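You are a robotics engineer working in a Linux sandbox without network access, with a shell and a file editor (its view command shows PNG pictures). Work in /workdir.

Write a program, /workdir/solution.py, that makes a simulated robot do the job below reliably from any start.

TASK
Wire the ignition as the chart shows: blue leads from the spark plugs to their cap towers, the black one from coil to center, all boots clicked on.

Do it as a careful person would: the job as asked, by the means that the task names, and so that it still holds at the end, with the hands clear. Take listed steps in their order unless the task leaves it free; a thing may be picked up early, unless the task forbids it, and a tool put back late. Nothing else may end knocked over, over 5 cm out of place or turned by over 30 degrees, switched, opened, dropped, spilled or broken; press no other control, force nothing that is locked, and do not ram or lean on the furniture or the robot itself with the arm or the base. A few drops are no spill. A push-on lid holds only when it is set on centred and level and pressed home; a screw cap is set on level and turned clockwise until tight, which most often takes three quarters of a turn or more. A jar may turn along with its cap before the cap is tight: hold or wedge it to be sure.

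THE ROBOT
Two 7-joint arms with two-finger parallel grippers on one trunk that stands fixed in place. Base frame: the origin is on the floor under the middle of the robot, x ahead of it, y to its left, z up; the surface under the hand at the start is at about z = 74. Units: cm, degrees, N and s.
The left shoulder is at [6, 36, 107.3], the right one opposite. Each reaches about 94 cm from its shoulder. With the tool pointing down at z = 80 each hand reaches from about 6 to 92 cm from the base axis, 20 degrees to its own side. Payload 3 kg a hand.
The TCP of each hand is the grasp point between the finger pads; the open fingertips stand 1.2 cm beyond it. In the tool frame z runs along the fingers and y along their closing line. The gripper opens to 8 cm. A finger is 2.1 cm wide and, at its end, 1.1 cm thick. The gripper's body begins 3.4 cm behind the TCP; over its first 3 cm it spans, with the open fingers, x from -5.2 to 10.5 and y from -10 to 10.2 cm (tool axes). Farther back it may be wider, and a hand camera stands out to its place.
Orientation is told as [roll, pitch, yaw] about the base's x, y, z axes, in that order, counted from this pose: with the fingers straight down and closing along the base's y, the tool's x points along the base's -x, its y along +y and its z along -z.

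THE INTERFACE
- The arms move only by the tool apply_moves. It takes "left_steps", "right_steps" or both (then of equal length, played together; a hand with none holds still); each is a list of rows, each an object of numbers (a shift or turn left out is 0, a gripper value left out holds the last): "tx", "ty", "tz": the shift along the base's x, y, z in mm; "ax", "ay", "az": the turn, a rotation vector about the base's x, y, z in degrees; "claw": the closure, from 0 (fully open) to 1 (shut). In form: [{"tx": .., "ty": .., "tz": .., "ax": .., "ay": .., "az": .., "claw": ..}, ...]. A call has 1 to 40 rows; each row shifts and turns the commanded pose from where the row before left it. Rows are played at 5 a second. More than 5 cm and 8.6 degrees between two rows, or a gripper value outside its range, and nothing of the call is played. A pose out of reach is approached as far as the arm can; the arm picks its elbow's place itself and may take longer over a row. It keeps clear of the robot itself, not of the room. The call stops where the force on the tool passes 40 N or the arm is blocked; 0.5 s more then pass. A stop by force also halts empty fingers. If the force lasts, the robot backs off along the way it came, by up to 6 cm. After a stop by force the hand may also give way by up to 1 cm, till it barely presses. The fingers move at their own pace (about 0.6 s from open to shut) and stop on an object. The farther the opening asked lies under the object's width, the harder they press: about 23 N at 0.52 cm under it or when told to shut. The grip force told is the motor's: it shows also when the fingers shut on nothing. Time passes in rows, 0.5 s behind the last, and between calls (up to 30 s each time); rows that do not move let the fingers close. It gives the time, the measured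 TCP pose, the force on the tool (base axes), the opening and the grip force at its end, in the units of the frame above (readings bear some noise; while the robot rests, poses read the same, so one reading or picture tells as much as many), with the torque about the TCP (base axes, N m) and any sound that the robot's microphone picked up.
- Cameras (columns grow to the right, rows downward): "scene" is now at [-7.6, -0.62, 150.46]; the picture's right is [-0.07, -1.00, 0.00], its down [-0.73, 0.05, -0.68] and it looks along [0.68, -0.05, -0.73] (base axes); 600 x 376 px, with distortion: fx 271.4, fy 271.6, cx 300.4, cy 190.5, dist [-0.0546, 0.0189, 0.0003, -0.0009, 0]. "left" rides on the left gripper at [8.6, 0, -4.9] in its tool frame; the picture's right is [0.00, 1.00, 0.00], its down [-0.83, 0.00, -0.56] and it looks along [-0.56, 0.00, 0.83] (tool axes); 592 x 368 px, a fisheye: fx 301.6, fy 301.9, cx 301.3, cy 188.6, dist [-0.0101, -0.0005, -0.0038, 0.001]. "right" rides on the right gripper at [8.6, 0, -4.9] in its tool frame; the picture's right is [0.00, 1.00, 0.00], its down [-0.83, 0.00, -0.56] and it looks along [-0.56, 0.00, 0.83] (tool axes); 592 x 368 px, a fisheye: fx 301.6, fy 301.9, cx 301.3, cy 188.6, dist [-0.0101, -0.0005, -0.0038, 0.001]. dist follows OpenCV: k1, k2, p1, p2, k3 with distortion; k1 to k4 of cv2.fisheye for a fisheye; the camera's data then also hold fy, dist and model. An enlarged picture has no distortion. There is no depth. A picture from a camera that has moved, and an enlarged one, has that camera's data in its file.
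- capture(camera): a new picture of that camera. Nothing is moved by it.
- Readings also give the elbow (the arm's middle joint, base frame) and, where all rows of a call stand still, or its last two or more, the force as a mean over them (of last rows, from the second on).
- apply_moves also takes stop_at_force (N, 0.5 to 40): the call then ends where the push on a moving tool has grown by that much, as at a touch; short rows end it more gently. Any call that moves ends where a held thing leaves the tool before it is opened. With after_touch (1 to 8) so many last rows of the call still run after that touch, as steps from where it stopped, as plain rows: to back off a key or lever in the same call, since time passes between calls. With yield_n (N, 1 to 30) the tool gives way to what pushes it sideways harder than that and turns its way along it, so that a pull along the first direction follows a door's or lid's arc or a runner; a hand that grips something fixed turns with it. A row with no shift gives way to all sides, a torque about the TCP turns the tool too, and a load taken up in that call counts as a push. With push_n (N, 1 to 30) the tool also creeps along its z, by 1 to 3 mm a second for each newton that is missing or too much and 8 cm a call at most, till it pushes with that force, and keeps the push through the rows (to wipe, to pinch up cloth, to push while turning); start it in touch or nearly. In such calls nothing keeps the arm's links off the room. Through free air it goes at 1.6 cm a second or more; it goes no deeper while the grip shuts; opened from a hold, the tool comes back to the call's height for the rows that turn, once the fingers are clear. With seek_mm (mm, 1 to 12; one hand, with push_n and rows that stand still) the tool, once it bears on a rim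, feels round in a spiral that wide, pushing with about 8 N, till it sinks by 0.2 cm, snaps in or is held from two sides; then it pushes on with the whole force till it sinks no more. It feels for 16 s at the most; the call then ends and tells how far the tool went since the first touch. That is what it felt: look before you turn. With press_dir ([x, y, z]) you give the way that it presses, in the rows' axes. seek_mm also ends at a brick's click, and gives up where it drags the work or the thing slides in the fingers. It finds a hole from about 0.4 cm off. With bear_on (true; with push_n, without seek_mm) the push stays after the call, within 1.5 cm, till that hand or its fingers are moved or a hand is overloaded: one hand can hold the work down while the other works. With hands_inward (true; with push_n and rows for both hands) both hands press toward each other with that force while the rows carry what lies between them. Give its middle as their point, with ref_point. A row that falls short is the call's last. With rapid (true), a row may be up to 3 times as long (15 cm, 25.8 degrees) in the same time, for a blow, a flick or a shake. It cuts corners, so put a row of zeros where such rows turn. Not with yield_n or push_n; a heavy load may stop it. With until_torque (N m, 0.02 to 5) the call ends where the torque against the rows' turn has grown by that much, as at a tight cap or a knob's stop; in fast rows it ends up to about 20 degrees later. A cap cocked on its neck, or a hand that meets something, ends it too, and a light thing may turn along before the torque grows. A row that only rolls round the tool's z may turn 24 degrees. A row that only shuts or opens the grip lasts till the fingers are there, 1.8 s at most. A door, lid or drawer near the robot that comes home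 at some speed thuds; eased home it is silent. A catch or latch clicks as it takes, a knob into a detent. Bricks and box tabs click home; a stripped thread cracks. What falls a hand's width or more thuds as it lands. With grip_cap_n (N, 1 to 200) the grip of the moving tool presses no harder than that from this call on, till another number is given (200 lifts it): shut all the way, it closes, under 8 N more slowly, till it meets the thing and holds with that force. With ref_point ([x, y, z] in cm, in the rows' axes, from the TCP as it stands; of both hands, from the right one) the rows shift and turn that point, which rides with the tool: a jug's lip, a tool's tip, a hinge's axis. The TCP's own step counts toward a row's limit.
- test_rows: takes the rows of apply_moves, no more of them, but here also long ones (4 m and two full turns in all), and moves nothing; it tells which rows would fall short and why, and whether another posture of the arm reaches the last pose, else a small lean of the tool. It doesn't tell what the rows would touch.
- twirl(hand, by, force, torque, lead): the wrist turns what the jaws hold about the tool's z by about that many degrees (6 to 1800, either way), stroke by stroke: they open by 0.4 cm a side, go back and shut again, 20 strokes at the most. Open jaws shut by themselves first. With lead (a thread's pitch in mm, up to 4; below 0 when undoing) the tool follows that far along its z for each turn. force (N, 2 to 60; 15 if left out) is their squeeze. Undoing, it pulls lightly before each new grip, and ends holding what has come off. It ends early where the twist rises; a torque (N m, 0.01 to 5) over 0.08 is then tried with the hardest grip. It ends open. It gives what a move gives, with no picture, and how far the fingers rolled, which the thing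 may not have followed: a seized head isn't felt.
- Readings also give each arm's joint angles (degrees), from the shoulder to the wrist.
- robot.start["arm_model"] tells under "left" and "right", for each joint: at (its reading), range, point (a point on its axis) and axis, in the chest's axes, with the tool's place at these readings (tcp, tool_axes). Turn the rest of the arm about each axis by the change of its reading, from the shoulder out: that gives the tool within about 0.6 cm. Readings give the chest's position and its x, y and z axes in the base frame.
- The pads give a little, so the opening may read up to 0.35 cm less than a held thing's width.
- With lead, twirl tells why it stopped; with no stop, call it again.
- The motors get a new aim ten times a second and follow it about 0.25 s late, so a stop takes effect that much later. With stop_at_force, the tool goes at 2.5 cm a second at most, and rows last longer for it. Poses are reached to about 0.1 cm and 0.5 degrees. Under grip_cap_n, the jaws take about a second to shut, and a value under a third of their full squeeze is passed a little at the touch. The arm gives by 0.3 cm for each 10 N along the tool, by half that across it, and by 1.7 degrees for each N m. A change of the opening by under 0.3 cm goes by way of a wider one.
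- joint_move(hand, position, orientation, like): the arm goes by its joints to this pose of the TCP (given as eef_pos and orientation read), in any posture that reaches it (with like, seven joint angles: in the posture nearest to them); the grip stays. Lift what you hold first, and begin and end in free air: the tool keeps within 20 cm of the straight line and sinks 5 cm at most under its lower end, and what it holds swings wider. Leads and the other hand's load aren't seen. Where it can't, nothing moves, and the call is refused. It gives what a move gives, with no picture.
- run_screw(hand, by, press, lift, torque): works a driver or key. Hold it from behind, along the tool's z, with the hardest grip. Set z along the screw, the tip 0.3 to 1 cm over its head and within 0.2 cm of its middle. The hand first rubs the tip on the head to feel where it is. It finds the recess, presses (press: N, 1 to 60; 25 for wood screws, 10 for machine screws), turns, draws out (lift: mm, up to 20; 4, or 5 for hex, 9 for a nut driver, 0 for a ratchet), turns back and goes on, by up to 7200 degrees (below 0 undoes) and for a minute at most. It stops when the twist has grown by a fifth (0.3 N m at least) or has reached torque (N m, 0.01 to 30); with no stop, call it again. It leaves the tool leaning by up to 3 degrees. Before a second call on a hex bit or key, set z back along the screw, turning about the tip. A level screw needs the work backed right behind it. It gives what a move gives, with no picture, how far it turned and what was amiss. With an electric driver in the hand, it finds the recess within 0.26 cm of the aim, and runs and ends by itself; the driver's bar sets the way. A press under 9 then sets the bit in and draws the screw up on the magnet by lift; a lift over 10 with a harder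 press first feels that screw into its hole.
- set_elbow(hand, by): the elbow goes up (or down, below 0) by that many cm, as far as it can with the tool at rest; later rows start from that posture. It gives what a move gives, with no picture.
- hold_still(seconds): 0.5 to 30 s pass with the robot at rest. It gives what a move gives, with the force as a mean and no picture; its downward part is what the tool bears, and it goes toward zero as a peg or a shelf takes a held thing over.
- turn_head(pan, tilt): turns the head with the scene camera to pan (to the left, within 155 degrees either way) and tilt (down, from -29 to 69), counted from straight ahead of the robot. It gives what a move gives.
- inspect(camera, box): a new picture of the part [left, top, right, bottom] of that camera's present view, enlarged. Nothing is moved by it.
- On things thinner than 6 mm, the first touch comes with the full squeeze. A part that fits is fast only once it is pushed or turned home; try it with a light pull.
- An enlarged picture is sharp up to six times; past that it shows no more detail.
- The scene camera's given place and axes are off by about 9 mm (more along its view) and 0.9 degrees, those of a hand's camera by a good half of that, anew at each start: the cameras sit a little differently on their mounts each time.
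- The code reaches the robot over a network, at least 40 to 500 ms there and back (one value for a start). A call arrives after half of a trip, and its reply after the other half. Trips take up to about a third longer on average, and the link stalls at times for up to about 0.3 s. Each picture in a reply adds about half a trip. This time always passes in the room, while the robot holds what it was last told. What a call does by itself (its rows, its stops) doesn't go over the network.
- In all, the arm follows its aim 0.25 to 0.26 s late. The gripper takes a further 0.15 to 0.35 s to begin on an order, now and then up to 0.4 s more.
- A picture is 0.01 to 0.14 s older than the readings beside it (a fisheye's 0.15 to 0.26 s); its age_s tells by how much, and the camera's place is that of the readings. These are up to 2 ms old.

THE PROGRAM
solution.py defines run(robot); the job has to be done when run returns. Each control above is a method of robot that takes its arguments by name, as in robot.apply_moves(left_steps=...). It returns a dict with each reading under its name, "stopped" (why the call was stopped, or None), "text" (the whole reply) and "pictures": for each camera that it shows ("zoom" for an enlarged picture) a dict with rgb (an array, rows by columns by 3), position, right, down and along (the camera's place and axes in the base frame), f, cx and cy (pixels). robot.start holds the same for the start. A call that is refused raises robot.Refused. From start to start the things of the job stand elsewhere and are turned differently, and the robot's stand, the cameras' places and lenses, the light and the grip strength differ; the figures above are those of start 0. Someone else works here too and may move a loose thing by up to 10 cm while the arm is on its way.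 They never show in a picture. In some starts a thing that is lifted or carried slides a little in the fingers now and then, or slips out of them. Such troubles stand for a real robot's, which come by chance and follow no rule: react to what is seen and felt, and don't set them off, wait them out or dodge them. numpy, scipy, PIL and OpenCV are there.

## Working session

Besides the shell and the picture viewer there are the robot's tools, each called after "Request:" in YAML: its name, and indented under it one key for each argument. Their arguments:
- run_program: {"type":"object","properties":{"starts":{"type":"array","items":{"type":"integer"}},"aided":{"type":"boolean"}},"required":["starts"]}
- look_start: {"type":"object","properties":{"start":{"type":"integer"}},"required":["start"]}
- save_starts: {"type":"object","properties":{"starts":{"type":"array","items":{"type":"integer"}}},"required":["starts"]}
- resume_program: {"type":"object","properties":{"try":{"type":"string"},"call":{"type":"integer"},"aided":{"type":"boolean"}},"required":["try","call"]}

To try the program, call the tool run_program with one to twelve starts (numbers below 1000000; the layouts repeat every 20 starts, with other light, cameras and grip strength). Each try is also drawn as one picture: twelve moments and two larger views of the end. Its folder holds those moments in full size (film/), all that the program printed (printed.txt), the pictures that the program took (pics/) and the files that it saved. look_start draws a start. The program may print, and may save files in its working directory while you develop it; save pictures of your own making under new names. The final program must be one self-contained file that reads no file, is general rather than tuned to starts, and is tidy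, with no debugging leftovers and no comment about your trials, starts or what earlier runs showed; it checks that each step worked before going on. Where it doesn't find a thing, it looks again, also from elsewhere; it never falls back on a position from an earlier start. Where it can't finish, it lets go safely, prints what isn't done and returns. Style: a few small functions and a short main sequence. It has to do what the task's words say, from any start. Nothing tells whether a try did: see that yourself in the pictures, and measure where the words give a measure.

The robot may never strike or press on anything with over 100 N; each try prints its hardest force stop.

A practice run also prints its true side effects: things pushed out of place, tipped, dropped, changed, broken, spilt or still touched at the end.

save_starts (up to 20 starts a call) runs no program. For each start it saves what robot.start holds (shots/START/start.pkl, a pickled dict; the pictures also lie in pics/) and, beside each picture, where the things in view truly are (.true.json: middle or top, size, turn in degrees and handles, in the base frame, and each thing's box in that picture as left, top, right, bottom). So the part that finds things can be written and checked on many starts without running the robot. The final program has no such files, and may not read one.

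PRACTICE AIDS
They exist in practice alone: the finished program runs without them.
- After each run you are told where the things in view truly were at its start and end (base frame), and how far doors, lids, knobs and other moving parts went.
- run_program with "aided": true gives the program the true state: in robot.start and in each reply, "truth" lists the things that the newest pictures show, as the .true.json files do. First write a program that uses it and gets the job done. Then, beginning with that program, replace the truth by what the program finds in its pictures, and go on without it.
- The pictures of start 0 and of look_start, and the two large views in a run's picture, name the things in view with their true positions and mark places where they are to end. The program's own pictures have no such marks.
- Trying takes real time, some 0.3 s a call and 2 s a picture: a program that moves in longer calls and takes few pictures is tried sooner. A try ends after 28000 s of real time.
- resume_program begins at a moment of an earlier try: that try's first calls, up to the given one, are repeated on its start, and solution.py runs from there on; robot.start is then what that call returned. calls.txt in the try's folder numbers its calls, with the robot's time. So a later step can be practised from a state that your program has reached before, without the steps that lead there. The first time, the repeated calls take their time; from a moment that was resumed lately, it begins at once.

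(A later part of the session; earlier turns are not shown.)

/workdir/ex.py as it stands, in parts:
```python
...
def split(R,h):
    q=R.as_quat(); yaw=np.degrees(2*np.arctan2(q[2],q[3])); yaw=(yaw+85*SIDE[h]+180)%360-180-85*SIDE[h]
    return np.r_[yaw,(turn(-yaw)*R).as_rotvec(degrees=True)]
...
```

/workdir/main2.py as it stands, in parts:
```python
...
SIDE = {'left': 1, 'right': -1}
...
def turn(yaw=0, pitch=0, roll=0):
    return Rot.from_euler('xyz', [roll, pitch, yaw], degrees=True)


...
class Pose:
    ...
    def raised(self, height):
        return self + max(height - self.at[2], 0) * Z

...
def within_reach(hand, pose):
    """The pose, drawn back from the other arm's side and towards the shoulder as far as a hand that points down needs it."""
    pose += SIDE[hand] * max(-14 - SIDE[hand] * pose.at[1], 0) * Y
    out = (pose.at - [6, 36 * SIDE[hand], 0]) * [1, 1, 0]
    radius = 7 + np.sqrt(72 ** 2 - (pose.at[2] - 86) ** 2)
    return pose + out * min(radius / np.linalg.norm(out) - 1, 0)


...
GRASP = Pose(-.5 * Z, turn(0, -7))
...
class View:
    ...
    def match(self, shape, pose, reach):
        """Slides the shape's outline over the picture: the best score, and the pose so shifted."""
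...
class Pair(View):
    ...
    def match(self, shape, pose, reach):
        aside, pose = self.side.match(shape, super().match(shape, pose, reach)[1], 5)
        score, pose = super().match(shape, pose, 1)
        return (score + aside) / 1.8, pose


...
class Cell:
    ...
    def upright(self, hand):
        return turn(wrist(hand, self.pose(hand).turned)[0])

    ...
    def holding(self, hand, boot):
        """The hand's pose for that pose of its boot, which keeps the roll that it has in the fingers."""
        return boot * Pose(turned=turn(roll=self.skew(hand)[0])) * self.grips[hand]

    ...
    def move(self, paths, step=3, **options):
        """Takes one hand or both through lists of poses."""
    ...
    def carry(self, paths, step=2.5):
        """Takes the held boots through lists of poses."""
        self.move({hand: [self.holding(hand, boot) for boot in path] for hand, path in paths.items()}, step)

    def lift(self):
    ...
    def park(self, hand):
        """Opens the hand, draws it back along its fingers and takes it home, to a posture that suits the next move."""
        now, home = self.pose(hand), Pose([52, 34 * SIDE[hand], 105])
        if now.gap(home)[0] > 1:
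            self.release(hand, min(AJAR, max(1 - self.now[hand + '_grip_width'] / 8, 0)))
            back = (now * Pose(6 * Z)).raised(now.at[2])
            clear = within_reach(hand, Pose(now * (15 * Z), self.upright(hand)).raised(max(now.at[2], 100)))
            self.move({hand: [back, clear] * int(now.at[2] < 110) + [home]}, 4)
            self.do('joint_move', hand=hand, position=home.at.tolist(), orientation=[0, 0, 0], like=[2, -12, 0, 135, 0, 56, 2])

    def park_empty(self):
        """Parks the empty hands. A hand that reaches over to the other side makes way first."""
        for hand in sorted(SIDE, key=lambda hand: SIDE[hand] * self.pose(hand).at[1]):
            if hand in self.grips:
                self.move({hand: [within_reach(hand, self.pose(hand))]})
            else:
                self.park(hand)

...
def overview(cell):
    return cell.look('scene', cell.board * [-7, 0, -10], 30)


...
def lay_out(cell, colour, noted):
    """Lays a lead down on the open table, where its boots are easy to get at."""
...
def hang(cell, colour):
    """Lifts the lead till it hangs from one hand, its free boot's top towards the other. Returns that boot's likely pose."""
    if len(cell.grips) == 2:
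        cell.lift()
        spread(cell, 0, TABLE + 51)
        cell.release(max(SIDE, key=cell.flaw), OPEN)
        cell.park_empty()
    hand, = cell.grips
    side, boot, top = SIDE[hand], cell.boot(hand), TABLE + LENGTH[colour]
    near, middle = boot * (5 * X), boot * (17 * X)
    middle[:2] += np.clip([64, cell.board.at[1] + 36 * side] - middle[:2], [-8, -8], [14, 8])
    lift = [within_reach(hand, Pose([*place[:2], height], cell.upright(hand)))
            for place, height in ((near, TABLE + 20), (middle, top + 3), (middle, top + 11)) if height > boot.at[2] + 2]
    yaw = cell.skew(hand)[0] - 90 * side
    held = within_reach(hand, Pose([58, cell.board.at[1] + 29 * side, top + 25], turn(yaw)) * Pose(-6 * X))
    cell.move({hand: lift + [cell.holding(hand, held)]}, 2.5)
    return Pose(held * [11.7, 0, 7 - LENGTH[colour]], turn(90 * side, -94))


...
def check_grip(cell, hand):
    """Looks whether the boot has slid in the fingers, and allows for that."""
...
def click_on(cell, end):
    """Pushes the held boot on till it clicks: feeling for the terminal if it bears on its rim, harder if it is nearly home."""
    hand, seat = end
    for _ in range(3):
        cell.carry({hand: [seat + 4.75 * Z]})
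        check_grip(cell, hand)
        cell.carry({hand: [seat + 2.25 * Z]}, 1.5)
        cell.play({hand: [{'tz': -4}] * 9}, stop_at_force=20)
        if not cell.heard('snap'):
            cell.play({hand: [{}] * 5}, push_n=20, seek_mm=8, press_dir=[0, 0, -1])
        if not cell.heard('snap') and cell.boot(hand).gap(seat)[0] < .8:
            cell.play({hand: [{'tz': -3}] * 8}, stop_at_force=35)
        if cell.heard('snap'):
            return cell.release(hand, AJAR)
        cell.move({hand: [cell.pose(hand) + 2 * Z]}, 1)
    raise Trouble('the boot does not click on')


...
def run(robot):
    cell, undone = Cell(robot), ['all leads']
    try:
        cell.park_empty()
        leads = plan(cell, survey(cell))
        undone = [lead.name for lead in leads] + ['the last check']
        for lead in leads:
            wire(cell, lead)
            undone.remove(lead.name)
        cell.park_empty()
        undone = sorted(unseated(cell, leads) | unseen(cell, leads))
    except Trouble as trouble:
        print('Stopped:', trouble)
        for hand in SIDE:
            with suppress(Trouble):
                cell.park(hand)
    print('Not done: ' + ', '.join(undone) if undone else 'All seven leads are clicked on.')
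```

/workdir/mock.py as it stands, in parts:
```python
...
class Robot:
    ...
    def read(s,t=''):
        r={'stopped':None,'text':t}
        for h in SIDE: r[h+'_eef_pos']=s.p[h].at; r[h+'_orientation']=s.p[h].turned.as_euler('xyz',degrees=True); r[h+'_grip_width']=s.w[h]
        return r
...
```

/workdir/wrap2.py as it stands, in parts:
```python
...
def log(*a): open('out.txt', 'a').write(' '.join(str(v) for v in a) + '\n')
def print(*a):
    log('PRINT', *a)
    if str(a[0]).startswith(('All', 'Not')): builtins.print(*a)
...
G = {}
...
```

```bash
cd /workdir && for s in 27 30; do echo "=== $s"; n=$(grep -n "needs a better grip" runs/044_start$s/out.txt | head -1 | cut -d: -f1); sed -n "$((n-22)),$((n+26))p" runs/044_start$s/out.txt | sed -e "s/[(),']//g" | cut -c1-330; done
```

```text
=== 27
#140 233.5 pick l [66.54 35.14 88.88] [0 0 0] [0 0 -1] 2.75 0
   FIT 143 pick left score 0.63 [66.76 36.06 74.69] [-111.    4.   15.]  4.2s
#144 240.2 pick l [69.04 36.63 89.08] [0 0 15] [0 0 1] 2.75 0
#145 241.8 seize<pick l [68.57 36.42 79.21] [0 0 15] [0 0 0] 2.75 0
   FIT 148 seize<pick left score 0.62 [66.68 36.06 74.83] [-111.    6.   14.] vs guess [-0.09 -0.13 -0.03] [-0.4  0.7  1.6]  0.7s
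#149 245.4 grab<seize<pick l [68.97 36.62 78.26] [0 0 14] [0 0 0] 2.75 0
#150 247.3 grab<seize<pick l [68.92 36.7 75.4] [0 0 14] [1 -1 0] 2.75 0
#151 248.9 grab<seize<pick l [68.92 36.7 75.4] [0 0 14] [-1 0 0] 1.03 26
#152 250.9 draw_up<_draw<pick l [68.84 36.57 78.52] [0 0 14] [0 0 0] 1.03 26
#153 259.6 hang<catch l [64.61 24.83 131.56] [0 -5 -153] [0 1 -1] 1.03 26
#154 261.6 hang<catch l [61.59 22.69 134.92] [0 -6 158] [0 0 0] 1.02 26
#155 262.9 release<catch r [52.02 -34.01 105.0] [0 0 0] [0 0 1] 5.6 0
#156 269.5 catch r [52.6 16.91 104.03] [-179 -79 -91] [0 0 0] 5.6 0
   FIT 159 free_boot<untwist<catch right score 0.57 [ 53.5   28.69 107.19] [ 178.  -63. -108.] vs guess [ 1.01 -0.8  -2.67] [-19.6 -22.5   4.3]  5.1s
#163 280.2 untwist<catch l [62.27 23.14 133.68] [0 -6 178] [0 -1 0] 1.02 26
   FIT 166 free_boot<untwist<catch right score 0.59 [ 52.7   26.71 105.94] [176. -62. -89.] vs guess [-0.1   0.01 -0.61] [ -2.9 -24.   -1.3]  5.9s
#170 291.3 catch r [52.55 22.55 104.32] [174 -70 -87] [1 0 0] 5.6 0
#171 292.3 grab<catch r [52.39 24.56 104.88] [174 -70 -87] [0 0 0] 5.6 0
#172 294.2 grab<catch r [52.86 27.21 106.27] [174 -70 -87] [1 1 -1] 5.6 0
#173 296.2 grab<catch r [52.87 27.22 106.23] [174 -70 -87] [0 -1 0] 1.74 26
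#174 300.0 spread<catch l [60.11 18.0 102.3] [0 -7 -90] [0 0 0] 1.02 26 r [60.02 -8.27 102.08] [0 -7 90] [0 0 0] 1.74 26
   FIT 177 check_grip<catch left score 0.58 [ 60.06  20.22 101.58] [-108.    2.  -90.] vs guess [ 0.03 -0.14 -0.04] [ 4.  -1.7  3. ]  1.2s
PRINT lead 3: the left hand needs a better grip
#178 304.1 park_empty r [59.98 -8.23 102.07] [0 -7 90] [0 0 0] 1.74 27
#179 305.1 park_empty l [60.11 18.03 102.32] [0 -7 -90] [0 0 1] 1.02 26
#180 306.0 lift<hang<catch l [60.11 18.03 102.32] [0 -7 -90] [0 0 1] 1.02 26 r [59.98 -8.23 102.06] [0 -7 90] [0 0 0] 1.74 26
#181 308.8 spread<hang<catch l [60.01 8.17 124.43] [0 -7 -90] [0 0 -1] 1.02 26 r [60.2 -17.96 124.59] [0 -7 90] [0 0 -1] 1.74 26
#182 310.5 release<hang<catch l [60.02 8.1 124.37] [0 -7 -90] [0 0 0] 8.04 0
#183 311.5 release<park<park_empty<hang<catch l [60.02 8.11 124.37] [0 -7 -90] [0 -1 1] 8.04 0
#184 314.7 park<park_empty<hang<catch l [51.87 34.23 105.25] [0 0 0] [0 0 0] 8.04 0
#185 316.1 park<park_empty<hang<catch l [52.03 34.03 104.98] [0 0 0] [0 0 0] 8.04 0
#186 317.1 park_empty<hang<catch r [60.23 -17.89 124.63] [0 -7 90] [0 0 0] 1.74 26
#187 319.8 hang<catch r [57.79 -40.09 133.33] [0 8 90] [0 0 0] 1.74 26
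#188 321.2 release<catch l [52.03 34.01 104.99] [0 0 0] [0 -1 0] 5.6 0
#189 327.9 catch l [57.88 -19.14 104.23] [180 -79 90] [0 0 0] 5.6 0
   FIT 192 free_boot<untwist<catch left score 0.64 [ 59.06 -29.94 106.05] [110. -82. 155.] vs guess [-0.06  1.07 -1.62] [-5.1  1.1 -6.9]  6.1s
#196 338.8 catch l [59.47 -25.43 105.24] [144 -78 121] [0 0 0] 5.6 0
#197 339.9 grab<catch l [59.22 -27.77 105.74] [143 -78 121] [0 0 0] 5.6 0
#198 341.8 grab<catch l [59.04 -30.49 105.9] [143 -78 122] [0 1 0] 5.6 0
#199 343.4 grab<catch l [59.06 -30.47 105.91] [143 -78 122] [0 0 0] 1.73 26
#200 346.9 spread<catch l [60.08 -1.82 102.3] [0 -7 -90] [0 0 0] 1.73 26 r [59.92 -27.88 102.3] [0 -7 90] [0 0 0] 1.74 26
   FIT 203 check_grip<catch right score 0.53 [ 59.88 -28.06 103.06] [  0. -15.  89.] vs guess [ 0.08 -0.09  0.18] [-0.3  0.4 -0.6]  1.4s
   FIT 206 check_grip<catch left score 0.54 [ 60.05  -2.14 102.7 ] [  1.   5. -91.] vs guess [ 0.13 -0.07 -0.14] [ 0.8  4.6 -0.8]  0.8s
#207 357.6 fit l [55.45 -2.93 86.86] [0 -7 28] [0 0 0] 1.73 26 r [74.64 -21.74 96.78] [0 8 135] [0 0 0] 1.74 26
#208 358.6 click_on<fit l [55.18 -2.75 87.19] [0 -7 28] [0 0 0] 1.73 26
   FIT 211 check_grip<click_on<fit left score 0.56 [55.53 -2.65 87.56] [ 1.  5. 27.] vs guess [ 0.17 -0.07 -0.17] [ 1.   4.4 -1.3]  0.6s
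#212 362.4 click_on<fit l [55.23 -2.87 84.76] [0 -7 28] [1 0 0] 1.73 26
#213 365.1 click_on<fit l [55.33 -2.82 82.29] [0 -8 28] [2 -1 1] 1.7 26 heard: snap
#214 366.4 release<click_on<fit l [55.09 -2.77 82.31] [0 -7 28] [0 0 1] 2.73 0
=== 30
#140 203.7 pick l [69.05 34.49 89.09] [0 0 0] [-1 -1 1] 2.71 0
   FIT 143 pick left score 0.61 [69.74 35.54 74.74] [-89.   2.  26.]  3.9s
#144 210.3 pick l [71.72 36.47 88.88] [0 0 26] [-1 0 -1] 2.71 0
#145 211.8 seize<pick l [71.72 36.45 79.48] [0 0 25] [0 0 0] 2.71 0
   FIT 148 seize<pick left score 0.60 [69.75 35.53 74.79] [-90.   2.  26.] vs guess [ 0.   -0.06 -0.01] [-1.5 -0.2 -0.1]  0.5s
#149 214.4 grab<seize<pick l [71.74 36.58 78.19] [0 0 26] [0 1 2] 2.71 0
#150 216.1 grab<seize<pick l [71.71 36.51 75.37] [0 0 26] [-1 0 0] 2.71 0
#151 217.5 grab<seize<pick l [71.67 36.45 75.38] [0 0 26] [0 0 0] 0.98 34
#152 219.3 draw_up<_draw<pick l [71.67 36.46 78.3] [0 0 26] [0 0 1] 1.0 34
#153 227.9 hang<catch l [64.11 25.6 132.31] [0 -1 -147] [1 0 0] 0.99 34
#154 229.3 hang<catch l [61.7 23.89 134.76] [0 -2 -180] [-1 0 0] 0.99 34
#155 230.5 release<catch r [51.99 -33.99 104.98] [0 0 0] [0 0 -1] 5.59 0
#156 236.9 catch r [52.24 14.63 104.13] [-179 -79 -91] [1 0 1] 5.59 0
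   FIT 159 free_boot<untwist<catch right score 0.66 [ 53.43  27.54 105.68] [ 171.  -66. -114.] vs guess [-0.56 -1.13 -3.53] [-31.8 -20.4   4.4]  6.4s
#163 247.1 untwist<catch l [61.22 25.19 135.04] [0 -1 -149] [-1 0 0] 1.0 35
   FIT 166 free_boot<untwist<catch right score 0.60 [ 52.28  24.41 105.78] [174. -64. -85.] vs guess [-0.25  0.02 -0.42] [ -1.1 -22.2  -2.4]  5.8s
#170 256.5 catch r [52.31 20.31 104.15] [173 -70 -83] [0 0 0] 5.59 0
#171 257.4 grab<catch r [52.08 22.22 104.97] [172 -70 -83] [0 0 0] 5.59 0
#172 259.2 grab<catch r [52.29 24.9 105.9] [173 -70 -84] [0 0 1] 5.59 0
#173 260.6 grab<catch r [52.3 24.89 105.91] [173 -70 -84] [0 0 0] 1.71 34
#174 264.0 spread<catch l [60.0 18.03 102.26] [0 -7 -90] [-1 1 0] 0.99 34 r [60.1 -8.04 102.12] [0 -7 90] [0 0 0] 1.72 34
   FIT 177 check_grip<catch left score 0.57 [ 59.99  20.   101.56] [-82.  -3. -91.] vs guess [ 0.14 -0.14  0.01] [8.3 0.8 2.7]  1.1s
PRINT lead 3: the left hand needs a better grip
#178 267.3 park_empty r [60.08 -8.0 102.07] [0 -7 90] [0 -1 0] 1.72 34
#179 268.1 park_empty l [60.0 18.03 102.26] [0 -7 -90] [0 1 0] 0.99 33
#180 268.9 lift<hang<catch l [60.0 18.03 102.26] [0 -7 -90] [0 0 0] 0.99 34 r [60.08 -8.0 102.08] [0 -7 90] [0 0 0] 1.72 34
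#181 271.5 spread<hang<catch l [60.01 7.99 124.36] [0 -7 -89] [1 0 -2] 0.99 34 r [59.98 -18.14 124.41] [0 -7 90] [0 -1 -1] 1.72 34
#182 273.1 release<hang<catch l [59.98 7.92 124.39] [0 -7 -89] [0 0 1] 8.0 0
#183 273.9 release<park<park_empty<hang<catch l [59.98 7.92 124.39] [0 -7 -89] [1 0 1] 8.0 0
#184 276.9 park<park_empty<hang<catch l [52.11 33.99 104.9] [0 0 0] [0 0 0] 8.0 0
#185 278.0 park<park_empty<hang<catch l [51.98 33.96 105.06] [0 0 0] [-1 0 1] 8.0 0
#186 278.8 park_empty<hang<catch r [59.98 -18.14 124.43] [0 -7 90] [0 0 -1] 1.72 34
#187 281.4 hang<catch r [57.9 -40.09 133.5] [0 6 90] [0 -1 -1] 1.72 34
#188 282.8 release<catch l [51.99 33.97 105.07] [0 0 0] [0 0 0] 5.6 0
#189 289.2 catch l [57.96 -19.03 104.09] [-179 -79 90] [0 0 0] 5.6 0
   FIT 192 free_boot<untwist<catch left score 0.62 [ 57.92 -31.14 106.54] [-154.  -79.   60.] vs guess [ 0.35 -0.07 -2.82] [-4.6 -6.   5.5]  4.3s
#196 297.5 catch l [58.25 -26.85 105.2] [-164 -72 70] [0 0 0] 5.6 0
#197 298.4 grab<catch l [57.95 -29.06 105.77] [-164 -72 70] [-1 -1 0] 5.6 0
#198 300.1 grab<catch l [57.91 -31.52 106.67] [-164 -72 70] [0 -1 -1] 5.6 0
#199 301.7 grab<catch l [57.92 -31.5 106.68] [-164 -72 70] [0 0 0] 1.72 34
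#200 305.2 spread<catch l [60.08 -2.18 102.02] [0 -7 -90] [0 0 0] 1.71 34 r [60.1 -28.03 102.2] [0 -7 90] [0 0 0] 1.72 34
   FIT 203 check_grip<catch right score 0.56 [ 59.97 -27.97 102.81] [ -0. -14.  90.] vs guess [0.09 0.13 0.08] [-0.2 -0.5 -0.2]  1.7s
   FIT 206 check_grip<catch left score 0.48 [ 60.07  -2.42 102.39] [  1.   4. -90.] vs guess [ 0.25  0.01 -0.01] [ 1.3  3.6 -0.2]  1.0s
#207 314.3 fit l [55.47 -2.84 87.38] [0 -7 28] [0 -1 0] 1.71 34 r [74.45 -21.72 97.18] [0 6 135] [0 0 0] 1.72 34
#208 315.1 click_on<fit l [55.43 -2.72 87.24] [0 -7 28] [0 0 0] 1.71 34
   FIT 211 check_grip<click_on<fit left score 0.58 [55.51 -2.72 87.63] [-0.  4. 29.] vs guess [ 0.13 -0.02 -0.01] [0.1 3.8 1.1]  0.9s
#212 318.4 click_on<fit l [55.45 -2.7 84.82] [0 -7 28] [0 -1 0] 1.71 33
#213 321.0 click_on<fit l [55.5 -2.73 82.42] [0 -7 28] [0 0 1] 1.71 34 heard: snap
#214 322.5 release<click_on<fit l [55.4 -2.72 82.42] [0 -7 28] [0 0 -1] 2.71 0
```

```bash
cd /workdir && for s in 22 33; do echo "=== $s"; n=$(grep -n "fell short of its aim" runs/044_start$s/out.txt | head -1 | cut -d: -f1); sed -n "$((n-16)),$((n+12))p" runs/044_start$s/out.txt | sed -e "s/[(),']//g" | cut -c1-300; done
```

```text
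=== 22
#452 715.5 pick r [56.44 -44.64 89.02] [0 0 0] [0 0 -1] 2.7 0
   FIT 455 pick right score 0.62 [ 56.65 -44.46  74.98] [-140.    8.    6.]  4.4s
#456 721.9 pick r [58.8 -44.28 88.98] [0 0 7] [-1 0 0] 2.7 0
#457 723.4 seize<pick r [58.87 -44.32 79.32] [0 0 7] [0 0 0] 2.7 0
   FIT 460 seize<pick right score 0.62 [ 56.62 -44.45  74.97] [-140.    8.    6.] vs guess [-0.03 -0.    0.02] [-0.  -0.1  0.8]  0.4s
#461 726.4 grab<seize<pick r [58.74 -44.26 78.26] [0 0 6] [0 -1 1] 2.71 1
#462 728.2 grab<seize<pick r [58.81 -44.21 75.59] [0 0 6] [0 1 1] 2.7 0
#463 729.6 grab<seize<pick r [58.82 -44.21 75.58] [0 0 6] [0 0 0] 0.94 41
#464 731.5 draw_up<_draw<pick r [58.75 -44.19 78.46] [0 0 6] [0 0 0] 0.94 41
#465 737.8 hang<catch r [55.45 -31.01 134.95] [0 -9 -50] [0 0 -2] 0.91 41
#466 739.1 release<catch l [52.01 34.0 105.03] [0 0 0] [-1 0 0] 5.6 0
#467 745.5 catch l [61.76 -29.18 104.29] [179 -79 91] [0 0 1] 5.6 0
   FIT 470 free_boot<untwist<catch left score 0.66 [ 61.11 -39.52 108.28] [-172.  -80.   71.] vs guess [ 2.2  -0.57 -1.27] [-10.5  -5.3   2.6]  5.2s
#474 755.4 catch l [61.78 -35.15 106.86] [-175 -74 75] [0 0 0] 5.6 0
#475 756.5 grab<catch l [61.68 -36.09 107.25] [-175 -74 75] [1 0 1] 5.6 0 left hand out of reach approached as far as the arm can: row 1 row 1: the arm is stretched; short by 1.2 cm and 0.0 degrees
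#476 757.4 grab<catch l [61.48 -36.24 107.28] [-175 -74 74] [-1 0 -1] 5.6 0 left hand out of reach approached as far as the arm can: row 1 row 1: the arm is stretched; short by 0.8 cm and 0.0 degrees
PRINT lead 1: a hand fell short of its aim
#477 758.3 release<park<park_empty l [61.56 -36.19 107.36] [-175 -74 75] [0 0 -1] 5.6 0
#478 764.7 park<park_empty l [51.96 34.07 104.81] [0 0 0] [0 -1 0] 5.6 0
#479 766.2 park<park_empty l [51.95 33.97 105.03] [0 0 0] [0 0 0] 5.6 0
#480 767.1 park_empty r [55.41 -31.03 134.95] [0 -9 -50] [0 0 0] 0.9 41
#481 767.9 hang<catch r [55.41 -31.03 134.94] [0 -8 -50] [0 0 -1] 0.9 41
#482 768.8 release<catch l [51.94 33.98 105.01] [0 0 0] [0 0 1] 5.6 0
#483 775.5 catch l [61.86 -29.23 104.08] [-180 -79 90] [0 0 0] 5.6 0
   FIT 486 free_boot<untwist<catch left score 0.65 [ 60.94 -39.5  108.18] [-179.  -79.   75.] vs guess [ 2.1  -0.74 -1.24] [-13.5  -6.5   2. ]  4.5s
#490 784.8 catch l [61.71 -34.99 106.67] [-179 -73 76] [-1 0 0] 5.6 0 left hand out of reach approached as far as the arm can: row 3 row 3: the arm is stretched; short by 0.4 cm and 1.0 degrees
#491 785.8 grab<catch l [61.68 -35.11 106.79] [-178 -73 75] [0 0 0] 5.6 0 left hand out of reach approached as far as the arm can: row 1 row 1: the arm is stretched; short by 2.2 cm and 1.0 degrees
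#492 786.7 grab<catch l [61.48 -35.39 106.88] [-178 -73 75] [0 -1 0] 5.6 0 left hand out of reach approached as far as the arm can: row 1 row 1: the arm is stretched; short by 0.6 cm and 0.0 degrees
PRINT lead 1: a hand fell short of its aim
=== 33
#723 1223.3 park_empty<hang<catch l [60.09 8.08 124.61] [0 -7 -90] [0 -1 -2] 1.76 27
#724 1224.2 release<park<park_empty<hang<catch r [60.0 -17.74 124.59] [0 -7 90] [0 0 0] 8.01 0
#725 1227.3 park<park_empty<hang<catch r [51.88 -34.45 105.05] [0 0 0] [0 0 0] 8.01 0
#726 1228.2 park<park_empty<hang<catch r [52.01 -34.07 104.96] [0 0 0] [0 0 0] 8.01 0
#727 1230.9 hang<catch l [57.78 30.01 133.43] [0 -7 -90] [0 0 -1] 1.75 27
#728 1232.2 release<catch r [52.01 -34.07 104.97] [0 0 0] [0 1 0] 5.56 0
#729 1238.7 catch r [57.81 9.03 104.31] [180 -79 -90] [0 -1 0] 5.56 0
   FIT 732 free_boot<untwist<catch right score 0.58 [ 57.26  20.72 108.84] [-169.  -52. -112.] vs guess [ 2.66  0.75 -2.67] [ -9.9 -32.2  10.8]  5.2s
#736 1248.7 catch r [56.51 16.42 107.18] [-161 -69 -120] [0 0 0] 5.56 0
#737 1249.7 grab<catch r [57.01 18.78 108.01] [-162 -69 -120] [0 0 1] 5.56 0
#738 1251.5 grab<catch r [57.34 21.02 108.91] [-162 -69 -120] [0 0 0] 5.56 0
#739 1253.4 grab<catch r [57.33 21.03 108.9] [-162 -69 -120] [0 0 0] 1.72 27
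#740 1256.9 spread<catch l [60.28 18.01 102.13] [0 -7 -90] [0 0 1] 1.75 27 r [59.98 -7.96 101.89] [0 -7 90] [0 1 1] 1.72 27
   FIT 743 check_grip<catch right score 0.60 [ 60.01  -8.13 102.02] [  1. -25.  88.] vs guess [-0.24 -0.06 -0.11] [ 0.9 -1.6 -2. ]  0.7s
   FIT 746 check_grip<catch left score 0.53 [ 60.25  17.48 102.82] [ -1.   1. -90.] vs guess [0.38 0.12 0.09] [-0.7  1.2 -0.1]  0.8s
#747 1265.5 fit l [55.61 -8.73 98.42] [0 -8 14] [0 0 0] 1.75 27 r [73.82 -29.73 100.6] [0 16 132] [0 1 0] 1.72 27 left hand out of reach approached as far as the arm can: row 14 row 14: the arm would meet the other arm; short by 1.4 cm and 5.0 degrees
PRINT lead 5: a hand fell short of its aim
#748 1266.4 park_empty l [55.59 -8.71 98.52] [0 -8 14] [0 0 -1] 1.75 27
#749 1267.3 park_empty r [73.84 -29.72 100.57] [0 15 132] [0 0 0] 1.72 27
#750 1268.2 lift<hang<catch l [55.59 -8.71 98.51] [0 -8 14] [0 0 -1] 1.75 27 r [73.83 -29.72 100.57] [0 15 132] [1 -1 -1] 1.72 27
#751 1271.4 spread<hang<catch l [59.9 8.07 124.57] [0 -7 -90] [0 1 0] 1.75 27 r [60.04 -17.82 124.57] [0 -7 90] [0 0 -1] 1.72 27
#752 1273.1 release<hang<catch r [60.05 -17.83 124.55] [0 -7 90] [-1 0 -1] 8.0 0
#753 1274.0 park_empty<hang<catch l [59.89 8.07 124.58] [0 -7 -90] [0 0 0] 1.75 27
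#754 1274.9 release<park<park_empty<hang<catch r [60.05 -17.83 124.55] [0 -7 90] [0 0 1] 8.0 0
#755 1278.0 park<park_empty<hang<catch r [51.83 -34.04 105.13] [0 0 0] [0 0 0] 8.0 0
#756 1279.0 park<park_empty<hang<catch r [51.99 -34.06 104.98] [0 0 0] [1 0 1] 8.0 0
#757 1281.7 hang<catch l [58.07 30.31 133.2] [0 -8 -90] [0 0 -1] 1.75 27
#758 1282.9 release<catch r [51.99 -34.06 104.99] [0 0 0] [0 0 -1] 5.58 0
#759 1289.4 catch r [57.91 8.92 104.13] [180 -79 -90] [0 0 0] 5.58 0
```

```bash
cd /workdir && for s in 27 30; do echo "=== $s"; awk '/^#/{n=substr($1,2)+0} n>=214 && n<=226' runs/044_start$s/out.txt | sed -e "s/[(),']//g" | cut -c1-360 | head -24; done; echo; grep -h "out of reach" runs/044_start33/out.txt | sed -e "s/[(),']//g" | cut -c1-300 | head -12;  echo; awk '/^#/{n=substr($1,2)+0} n>=492 && n<=540' runs/044_start22/out.txt | sed -e "s/[(),']//g" | grep -v park | cut -c1-200 | head -30
```

```text
=== 27
#214 366.4 release<click_on<fit l [55.09 -2.77 82.31] [0 -7 28] [0 0 1] 2.73 0
#215 367.4 release<park<fit l [55.09 -2.78 82.31] [0 -7 28] [-1 0 0] 2.73 0
#216 369.2 park<fit l [53.82 -3.48 97.91] [0 -1 28] [1 0 0] 2.73 0 left hand out of reach approached as far as the arm can: row 5 row 5: the arm would meet the other arm; short by 1.8 cm and 1.0 degrees
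PRINT lead 3: a hand fell short of its aim
#217 370.1 release<park<park_empty l [53.83 -3.53 97.91] [0 -1 28] [0 -1 0] 2.73 0
#218 371.1 park<park_empty l [53.83 -3.53 97.91] [0 -1 28] [-1 1 0] 2.73 0 left hand out of reach approached as far as the arm can: row 1 row 1: the arm would meet the other arm; short by 3.2 cm and 0.0 degrees
PRINT lead 3: a hand fell short of its aim
#219 372.1 release<park<park_empty l [53.83 -3.53 97.91] [0 -1 28] [0 0 1] 2.73 0
#220 373.1 park<park_empty l [53.83 -3.53 97.91] [0 -1 28] [0 0 -2] 2.73 0 left hand out of reach approached as far as the arm can: row 1 row 1: the arm would meet the other arm; short by 3.1 cm and 0.0 degrees
PRINT lead 3: a hand fell short of its aim
#221 374.0 release<park<park_empty l [53.83 -3.53 97.91] [0 -1 28] [0 0 0] 2.73 0
#222 375.0 park<park_empty l [53.83 -3.53 97.91] [0 -1 28] [0 0 0] 2.73 0 left hand out of reach approached as far as the arm can: row 1 row 1: the arm would meet the other arm; short by 2.8 cm and 0.0 degrees
PRINT lead 3: a hand fell short of its aim
#223 375.9 release<park<park_empty l [53.83 -3.53 97.91] [0 -1 28] [1 0 0] 2.73 0
#224 376.9 park<park_empty l [53.83 -3.53 97.91] [0 -1 28] [1 0 0] 2.73 0 left hand out of reach approached as far as the arm can: row 1 row 1: the arm would meet the other arm; short by 3.2 cm and 0.0 degrees
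PRINT lead 3: a hand fell short of its aim
#225 377.9 release<park<park_empty l [53.83 -3.53 97.91] [0 -1 28] [0 0 1] 2.73 0
#226 378.8 park<park_empty l [53.83 -3.53 97.91] [0 -1 28] [0 0 -1] 2.73 0 left hand out of reach approached as far as the arm can: row 1 row 1: the arm would meet the other arm; short by 2.9 cm and 0.0 degrees
PRINT lead 3: a hand fell short of its aim
=== 30
#214 322.5 release<click_on<fit l [55.4 -2.72 82.42] [0 -7 28] [0 0 -1] 2.71 0
#215 323.3 release<park<fit l [55.4 -2.72 82.41] [0 -7 28] [1 0 0] 2.71 0
#216 324.9 park<fit l [53.82 -3.45 99.28] [0 0 28] [0 0 0] 2.71 0 left hand out of reach approached as far as the arm can: row 5 row 5: the arm would meet the other arm; short by 0.6 cm and 0.0 degrees
PRINT lead 3: a hand fell short of its aim
#217 325.6 release<park<park_empty l [53.88 -3.5 99.29] [0 0 28] [0 0 0] 2.71 0
#218 326.4 park<park_empty l [53.88 -3.5 99.28] [0 0 28] [1 0 0] 2.71 0 left hand out of reach approached as far as the arm can: row 1 row 1: the arm would meet the other arm; short by 3.0 cm and 0.0 degrees
PRINT lead 3: a hand fell short of its aim
#219 327.2 release<park<park_empty l [53.88 -3.5 99.28] [0 0 28] [-1 1 0] 2.71 0
#220 328.0 park<park_empty l [53.88 -3.5 99.28] [0 0 28] [0 0 1] 2.71 0 left hand out of reach approached as far as the arm can: row 1 row 1: the arm would meet the other arm; short by 3.0 cm and 0.0 degrees
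PRINT lead 3: a hand fell short of its aim
#221 328.8 release<park<park_empty l [53.88 -3.5 99.28] [0 0 28] [-1 0 0] 2.71 0
#222 329.6 park<park_empty l [53.88 -3.5 99.28] [0 0 28] [1 0 0] 2.71 0 left hand out of reach approached as far as the arm can: row 1 row 1: the arm would meet the other arm; short by 3.0 cm and 0.0 degrees
PRINT lead 3: a hand fell short of its aim
#223 330.4 release<park<park_empty l [53.88 -3.5 99.28] [0 0 28] [0 0 1] 2.71 0
#224 331.2 park<park_empty l [53.88 -3.5 99.28] [0 0 28] [0 1 0] 2.71 0 left hand out of reach approached as far as the arm can: row 1 row 1: the arm would meet the other arm; short by 3.1 cm and 0.0 degrees
PRINT lead 3: a hand fell short of its aim
#225 332.0 release<park<park_empty l [53.88 -3.5 99.28] [0 0 28] [0 1 0] 2.71 0
#226 332.8 park<park_empty l [53.88 -3.5 99.28] [0 0 28] [0 0 1] 2.71 0 left hand out of reach approached as far as the arm can: row 1 row 1: the arm would meet the other arm; short by 3.0 cm and 0.0 degrees
PRINT lead 3: a hand fell short of its aim

#747 1265.5 fit l [55.61 -8.73 98.42] [0 -8 14] [0 0 0] 1.75 27 r [73.82 -29.73 100.6] [0 16 132] [0 1 0] 1.72 27 left hand out of reach approached as far as the arm can: row 14 row 14: the arm would meet the other arm; short by 1.4 cm and 5.0 degrees
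#784 1328.9 fit l [55.66 -9.19 98.94] [0 -8 15] [0 0 0] 1.75 27 r [73.83 -29.78 100.65] [0 12 132] [0 -1 1] 1.7 27 left hand out of reach approached as far as the arm can: row 14 row 14: the arm would meet the other arm; short by 1.2 cm and 4.0 degrees
#880 1518.2 fit l [56.13 -10.63 99.12] [0 -9 11] [0 1 0] 1.69 27 r [73.92 -31.02 100.6] [0 13 132] [0 0 0] 1.73 27 left hand out of reach approached as far as the arm can: row 14 row 14: the arm would meet the other arm; short by 0.8 cm and 8.0 degrees
#917 1579.9 fit l [55.99 -8.57 98.99] [0 -9 14] [1 1 -1] 1.69 28 r [73.48 -29.83 100.45] [0 14 132] [1 0 0] 1.75 27 left hand out of reach approached as far as the arm can: row 14 row 14: the arm would meet the other arm; short by 1.3 cm and 5.0 degrees
#1013 1768.7 fit l [56.59 -10.15 99.06] [0 -7 4] [0 1 0] 1.73 27 r [72.76 -30.99 100.63] [0 12 129] [-1 0 -1] 1.75 27 left hand out of reach approached as far as the arm can: row 13 row 13: the arm would meet the other arm; short by 0.8 cm and 8.0 degrees
#1050 1834.1 fit l [56.08 -8.86 98.76] [0 -7 14] [-1 0 0] 1.73 27 r [73.73 -29.93 100.31] [0 14 132] [0 0 1] 1.71 27 left hand out of reach approached as far as the arm can: row 14 row 14: the arm would meet the other arm; short by 1.3 cm and 5.0 degrees
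#1146 2025.8 fit l [56.53 -9.89 99.33] [0 -6 3] [0 1 0] 1.74 27 r [72.92 -30.71 100.69] [0 12 129] [0 0 1] 1.73 27 left hand out of reach approached as far as the arm can: row 13 row 13: the arm would meet the other arm; short by 0.7 cm and 8.0 degrees
#1183 2086.8 fit l [55.73 -8.74 99.06] [0 -10 16] [0 0 -1] 1.75 27 r [73.53 -29.38 100.23] [0 14 132] [0 0 1] 1.73 27 left hand out of reach approached as far as the arm can: row 14 row 14: the arm would meet the other arm; short by 1.3 cm and 5.0 degrees
#1280 2276.5 fit l [56.59 -10.11 99.06] [0 -7 5] [0 0 0] 1.71 27 r [72.97 -30.69 100.46] [0 11 129] [0 -1 -1] 1.7 27 left hand out of reach approached as far as the arm can: row 13 row 13: the arm would meet the other arm; short by 0.8 cm and 8.0 degrees
#1317 2337.2 fit l [55.93 -8.84 99.04] [0 -10 16] [0 0 0] 1.7 27 r [73.85 -29.26 100.1] [0 13 132] [0 0 0] 1.76 27 left hand out of reach approached as far as the arm can: row 14 row 14: the arm would meet the other arm; short by 1.3 cm and 5.0 degrees

#492 786.7 grab<catch l [61.48 -35.39 106.88] [-178 -73 75] [0 -1 0] 5.6 0 left hand out of reach approached as far as the arm can: row 1 row 1: the arm is stretched; short by 0.6 cm and 0.0 degrees
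PRINT lead 1: a hand fell short of its aim
#497 797.2 hang<catch r [55.49 -31.04 135.0] [0 -8 -50] [0 0 0] 0.9 42
#498 798.0 release<catch l [52.04 33.97 105.04] [0 0 0] [0 1 -1] 5.6 0
#499 804.6 catch l [61.65 -29.12 104.11] [180 -79 90] [0 -1 0] 5.6 0
   FIT 502 free_boot<untwist<catch left score 0.66 [ 60.9  -39.49 108.2 ] [-164.  -80.   59.] vs guess [ 2.12 -0.78 -1.23] [-14.4  -5.    4.4]  4.8s
#506 815.0 catch l [61.87 -34.93 106.75] [-171 -74 67] [1 -1 0] 5.6 0 left hand out of reach approached as far as the arm can: row 3 row 3: the arm is stretched; short by 0.3 cm and 1.0 degrees
#507 816.6 grab<catch l [61.8 -34.96 106.75] [-170 -74 67] [0 0 0] 5.6 0 left hand out of reach approached as far as the arm can: row 1 row 1: the arm is stretched; short by 2.5 cm and 1.0 degrees
PRINT lead 1: a hand fell short of its aim
#512 827.2 hang<catch r [55.52 -31.08 134.95] [0 -8 -50] [0 0 0] 0.96 40
#513 828.1 release<catch l [51.97 34.0 105.01] [0 0 0] [0 -1 0] 5.6 0
#514 834.7 catch l [61.84 -29.27 103.94] [178 -79 92] [0 0 0] 5.6 0
   FIT 517 free_boot<untwist<catch left score 0.65 [ 60.91 -39.48 108.2 ] [-169.  -80.   63.] vs guess [ 2.12 -0.77 -1.23] [-15.3  -5.5   3.8]  5.6s
#521 844.9 untwist<catch r [54.19 -31.76 132.67] [0 -8 -35] [-1 0 0] 0.96 41
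   FIT 524 free_boot<untwist<catch left score 0.63 [ 61.55 -38.57 105.97] [-174.  -79.   81.] vs guess [-0.05 -0.13 -0.16] [-2.9 -7.2  1.5]  5.3s
#528 854.6 catch l [61.78 -34.05 104.73] [-176 -72 83] [1 1 1] 5.6 0
#529 856.2 grab<catch l [61.59 -36.38 105.06] [-176 -71 84] [-1 0 -1] 5.6 0
#530 858.2 grab<catch l [61.58 -37.73 105.55] [-176 -72 83] [0 0 0] 5.6 0 left hand out of reach approached as far as the arm can: row 2 row 2: the arm is stretched; short by 0.5 cm and 0.0 degrees
#531 860.1 grab<catch l [61.47 -37.79 105.58] [-176 -72 83] [-1 0 0] 1.62 42
#532 863.9 spread<catch l [59.97 -2.0 102.03] [0 -7 -90] [0 0 0] 1.62 41 r [60.13 -28.02 102.28] [0 -7 90] [-1 -1 0] 0.95 41
   FIT 535 check_grip<catch right score 0.59 [ 60.12 -30.35 101.3 ] [-138.    3.   87.] vs guess [-0.21  0.05  0.1 ] [2.1 1.  3.5]  0.9s
PRINT lead 1: the right hand needs a better grip
#538 869.3 lift<hang<catch l [60.02 -2.04 102.03] [0 -7 -90] [1 -1 0] 1.62 41 r [60.12 -28.02 102.2] [0 -7 90] [0 0 0] 0.95 41
#539 872.7 spread<hang<catch l [60.18 7.84 124.53] [0 -7 -90] [0 0 0] 1.62 41 r [59.85 -18.19 124.44] [0 -7 90] [0 0 -1] 0.95 41
#540 874.4 release<hang<catch r [59.85 -18.19 124.45] [0 -7 90] [-1 0 0] 7.99 0
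```

```bash
cd /workdir && python3 - <<'EOF'
import glob,re
for f in sorted(glob.glob('runs/04[2-4]_start*/out.txt')):
    L=open(f).read().split('\n')
    for i,l in enumerate(L):
        l2=re.sub(r"[(),']",'',l)
        m=re.match(r'#(\d+) [\d.]+ (fit|click_on<fit) (.*)',l2)
        if not m: continue
        hs=re.findall(r'([lr]) \[([^\]]*)\] \[([^\]]*)\]',m.group(3))
        odd=[h for h in hs if abs(int(h[2].split()[1])+7)>9]
        if odd and (m.group(2)=='fit' or 'snap' in l2):
            print(f[5:16],l2[:210])
EOF
grep -h "meet the other" runs/03[15]_start*/out.txt runs/04[23]_start*/out.txt 2>/dev/null | sed -e "s/[(),']//g" | cut -c1-250 | head
```

```text
044_start20 #471 922.6 fit l [55.64 -12.06 87.19] [0 15 26] [0 -1 1] 1.72 33 r [74.77 -30.84 97.23] [0 -7 135] [0 0 1] 1.73 34
044_start20 #477 931.2 click_on<fit l [55.74 -11.79 82.33] [0 15 27] [-1 0 1] 1.72 33 heard: snap
044_start21 #546 1088.2 fit l [74.47 2.52 97.46] [0 -7 -135] [-1 0 0] 1.69 41 r [55.13 -16.54 86.98] [0 4 9] [0 0 2] 1.7 40
044_start21 #552 1096.5 click_on<fit r [55.48 -16.53 82.0] [0 4 8] [0 -1 0] 1.7 40 heard: snap
044_start27 #207 357.6 fit l [55.45 -2.93 86.86] [0 -7 28] [0 0 0] 1.73 26 r [74.64 -21.74 96.78] [0 8 135] [0 0 0] 1.74 26
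044_start30 #207 314.3 fit l [55.47 -2.84 87.38] [0 -7 28] [0 -1 0] 1.71 34 r [74.45 -21.72 97.18] [0 6 135] [0 0 0] 1.72 34
044_start33 #206 340.4 fit l [55.39 -2.79 87.45] [0 4 28] [0 0 -1] 1.74 26 r [74.48 -21.44 97.71] [0 -5 135] [0 1 0] 1.71 27
044_start33 #212 347.7 click_on<fit l [55.46 -2.72 82.26] [0 4 28] [0 0 0] 1.74 27 heard: snap
044_start33 #747 1265.5 fit l [55.61 -8.73 98.42] [0 -8 14] [0 0 0] 1.75 27 r [73.82 -29.73 100.6] [0 16 132] [0 1 0] 1.72 27 left hand out of reach approached as far as the arm can: row 14 row 14: the arm would meet the o
044_start33 #784 1328.9 fit l [55.66 -9.19 98.94] [0 -8 15] [0 0 0] 1.75 27 r [73.83 -29.78 100.65] [0 12 132] [0 -1 1] 1.7 27 left hand out of reach approached as far as the arm can: row 14 row 14: the arm would meet the 
044_start33 #880 1518.2 fit l [56.13 -10.63 99.12] [0 -9 11] [0 1 0] 1.69 27 r [73.92 -31.02 100.6] [0 13 132] [0 0 0] 1.73 27 left hand out of reach approached as far as the arm can: row 14 row 14: the arm would meet the 
044_start33 #917 1579.9 fit l [55.99 -8.57 98.99] [0 -9 14] [1 1 -1] 1.69 28 r [73.48 -29.83 100.45] [0 14 132] [1 0 0] 1.75 27 left hand out of reach approached as far as the arm can: row 14 row 14: the arm would meet the
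044_start33 #1013 1768.7 fit l [56.59 -10.15 99.06] [0 -7 4] [0 1 0] 1.73 27 r [72.76 -30.99 100.63] [0 12 129] [-1 0 -1] 1.75 27 left hand out of reach approached as far as the arm can: row 13 row 13: the arm would meet t
044_start33 #1050 1834.1 fit l [56.08 -8.86 98.76] [0 -7 14] [-1 0 0] 1.73 27 r [73.73 -29.93 100.31] [0 14 132] [0 0 1] 1.71 27 left hand out of reach approached as far as the arm can: row 14 row 14: the arm would meet th
044_start33 #1146 2025.8 fit l [56.53 -9.89 99.33] [0 -6 3] [0 1 0] 1.74 27 r [72.92 -30.71 100.69] [0 12 129] [0 0 1] 1.73 27 left hand out of reach approached as far as the arm can: row 13 row 13: the arm would meet the 
044_start33 #1183 2086.8 fit l [55.73 -8.74 99.06] [0 -10 16] [0 0 -1] 1.75 27 r [73.53 -29.38 100.23] [0 14 132] [0 0 1] 1.73 27 left hand out of reach approached as far as the arm can: row 14 row 14: the arm would meet t
044_start33 #1280 2276.5 fit l [56.59 -10.11 99.06] [0 -7 5] [0 0 0] 1.71 27 r [72.97 -30.69 100.46] [0 11 129] [0 -1 -1] 1.7 27 left hand out of reach approached as far as the arm can: row 13 row 13: the arm would meet th
044_start33 #1317 2337.2 fit l [55.93 -8.84 99.04] [0 -10 16] [0 0 0] 1.7 27 r [73.85 -29.26 100.1] [0 13 132] [0 0 0] 1.76 27 left hand out of reach approached as far as the arm can: row 14 row 14: the arm would meet the 
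044_start33 #1413 2524.1 fit l [55.25 -12.08 87.66] [0 11 28] [0 -1 0] 1.71 27 r [74.44 -30.95 97.29] [0 -6 135] [-1 1 0] 1.73 27
044_start33 #1420 2533.8 click_on<fit l [55.34 -12.03 82.59] [2 11 26] [0 1 3] 1.71 27 the left tool went since the first touch: [-0.23 0.25 -1.7] heard: snap stopped in row 5 left hand: it sank and bears again or is held 
```

```bash
cd /workdir && cp main2.py main2_044.py && python3 - <<'EOF'
s = open('main2.py').read()
def rep(a, b):
    global s
    assert s.count(a) == 1, (s.count(a), a)
    s = s.replace(a, b)
rep('''        """Takes the held boots through lists of poses."""
        self.move({hand: [self.holding(hand, boot) for boot in path] for hand, path in paths.items()}, step)
''', '''        """Takes the held boots roughly through lists of poses: no arm leans towards the other to make up for its grip."""
        self.move({hand: [boot * GRASP for boot in path] for hand, path in paths.items()}, step)
''')
rep('''        cell.carry({hand: [seat + 4.75 * Z]})
        check_grip(cell, hand)
        cell.carry({hand: [seat + 2.25 * Z]}, 1.5)
''', '''        cell.move({hand: [cell.holding(hand, seat + 4.75 * Z)]}, 2.5)
        check_grip(cell, hand)
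        cell.move({hand: [cell.holding(hand, seat + 2.25 * Z)]}, 1.5)
''')
rep('''            clear = within_reach(hand, Pose(now * (15 * Z), self.upright(hand)).raised(max(now.at[2], 100)))
            self.move({hand: [back, clear] * int(now.at[2] < 110) + [home]}, 4)
''', '''            clear = Pose(now * (15 * Z) + 3 * SIDE[hand] * Y, self.upright(hand)).raised(max(now.at[2], 100))
            self.move({hand: [back, within_reach(hand, clear)] * int(now.at[2] < 110) + [home]}, 4)
''')
rep('29 * side, top + 25], turn(yaw)) * Pose(-6 * X))', '27 * side, top + 25], turn(yaw)) * Pose(-8 * X))')
rep('''        for hand in SIDE:
            with suppress(Trouble):
''', '''        for hand in [*SIDE] * 2:  # one hand may be in the other's way at first
            with suppress(Trouble):
''')
open('main2.py', 'w').write(s)
EOF
cat > fault3.py <<'EOF'

# ---- dev: lay a lead out before fitting ----
wire1 = wire
def wire(cell, lead):
    G['k'] = G.get('k', -1) + 1
    if G['k'] >= 3 or cell.now['time'] > 900: raise KeyboardInterrupt
    G.setdefault('rng', np.random.default_rng(G['seed'] + 3))
    cell.park_empty(); cell.before = overview(cell); log('SIDE TEST', G['k']); G['lay'] = 0
    try: lay_out(cell, 'blue', [np.array([48, G['rng'].choice([-40, 30]), 76.])])
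    except Trouble as t: print('side', t)
    return wire1(cell, lead)
EOF
cat main2.py wrap2.py fault3.py > solution.py && python3 -c "import solution; print('ok')" && diff main2_044.py main2.py
```

```text
ok
359,360c359,360
<         """Takes the held boots through lists of poses."""
<         self.move({hand: [self.holding(hand, boot) for boot in path] for hand, path in paths.items()}, step)
---
>         """Takes the held boots roughly through lists of poses: no arm leans towards the other to make up for its grip."""
>         self.move({hand: [boot * GRASP for boot in path] for hand, path in paths.items()}, step)
383,384c383,384
<             clear = within_reach(hand, Pose(now * (15 * Z), self.upright(hand)).raised(max(now.at[2], 100)))
<             self.move({hand: [back, clear] * int(now.at[2] < 110) + [home]}, 4)
---
>             clear = Pose(now * (15 * Z) + 3 * SIDE[hand] * Y, self.upright(hand)).raised(max(now.at[2], 100))
>             self.move({hand: [back, within_reach(hand, clear)] * int(now.at[2] < 110) + [home]}, 4)
680c680
<     held = within_reach(hand, Pose([58, cell.board.at[1] + 29 * side, top + 25], turn(yaw)) * Pose(-6 * X))
---
>     held = within_reach(hand, Pose([58, cell.board.at[1] + 27 * side, top + 25], turn(yaw)) * Pose(-8 * X))
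740c740
<         cell.carry({hand: [seat + 4.75 * Z]})
---
>         cell.move({hand: [cell.holding(hand, seat + 4.75 * Z)]}, 2.5)
742c742
<         cell.carry({hand: [seat + 2.25 * Z]}, 1.5)
---
>         cell.move({hand: [cell.holding(hand, seat + 2.25 * Z)]}, 1.5)
835c835
<         for hand in SIDE:
---
>         for hand in [*SIDE] * 2:  # one hand may be in the other's way at first
```

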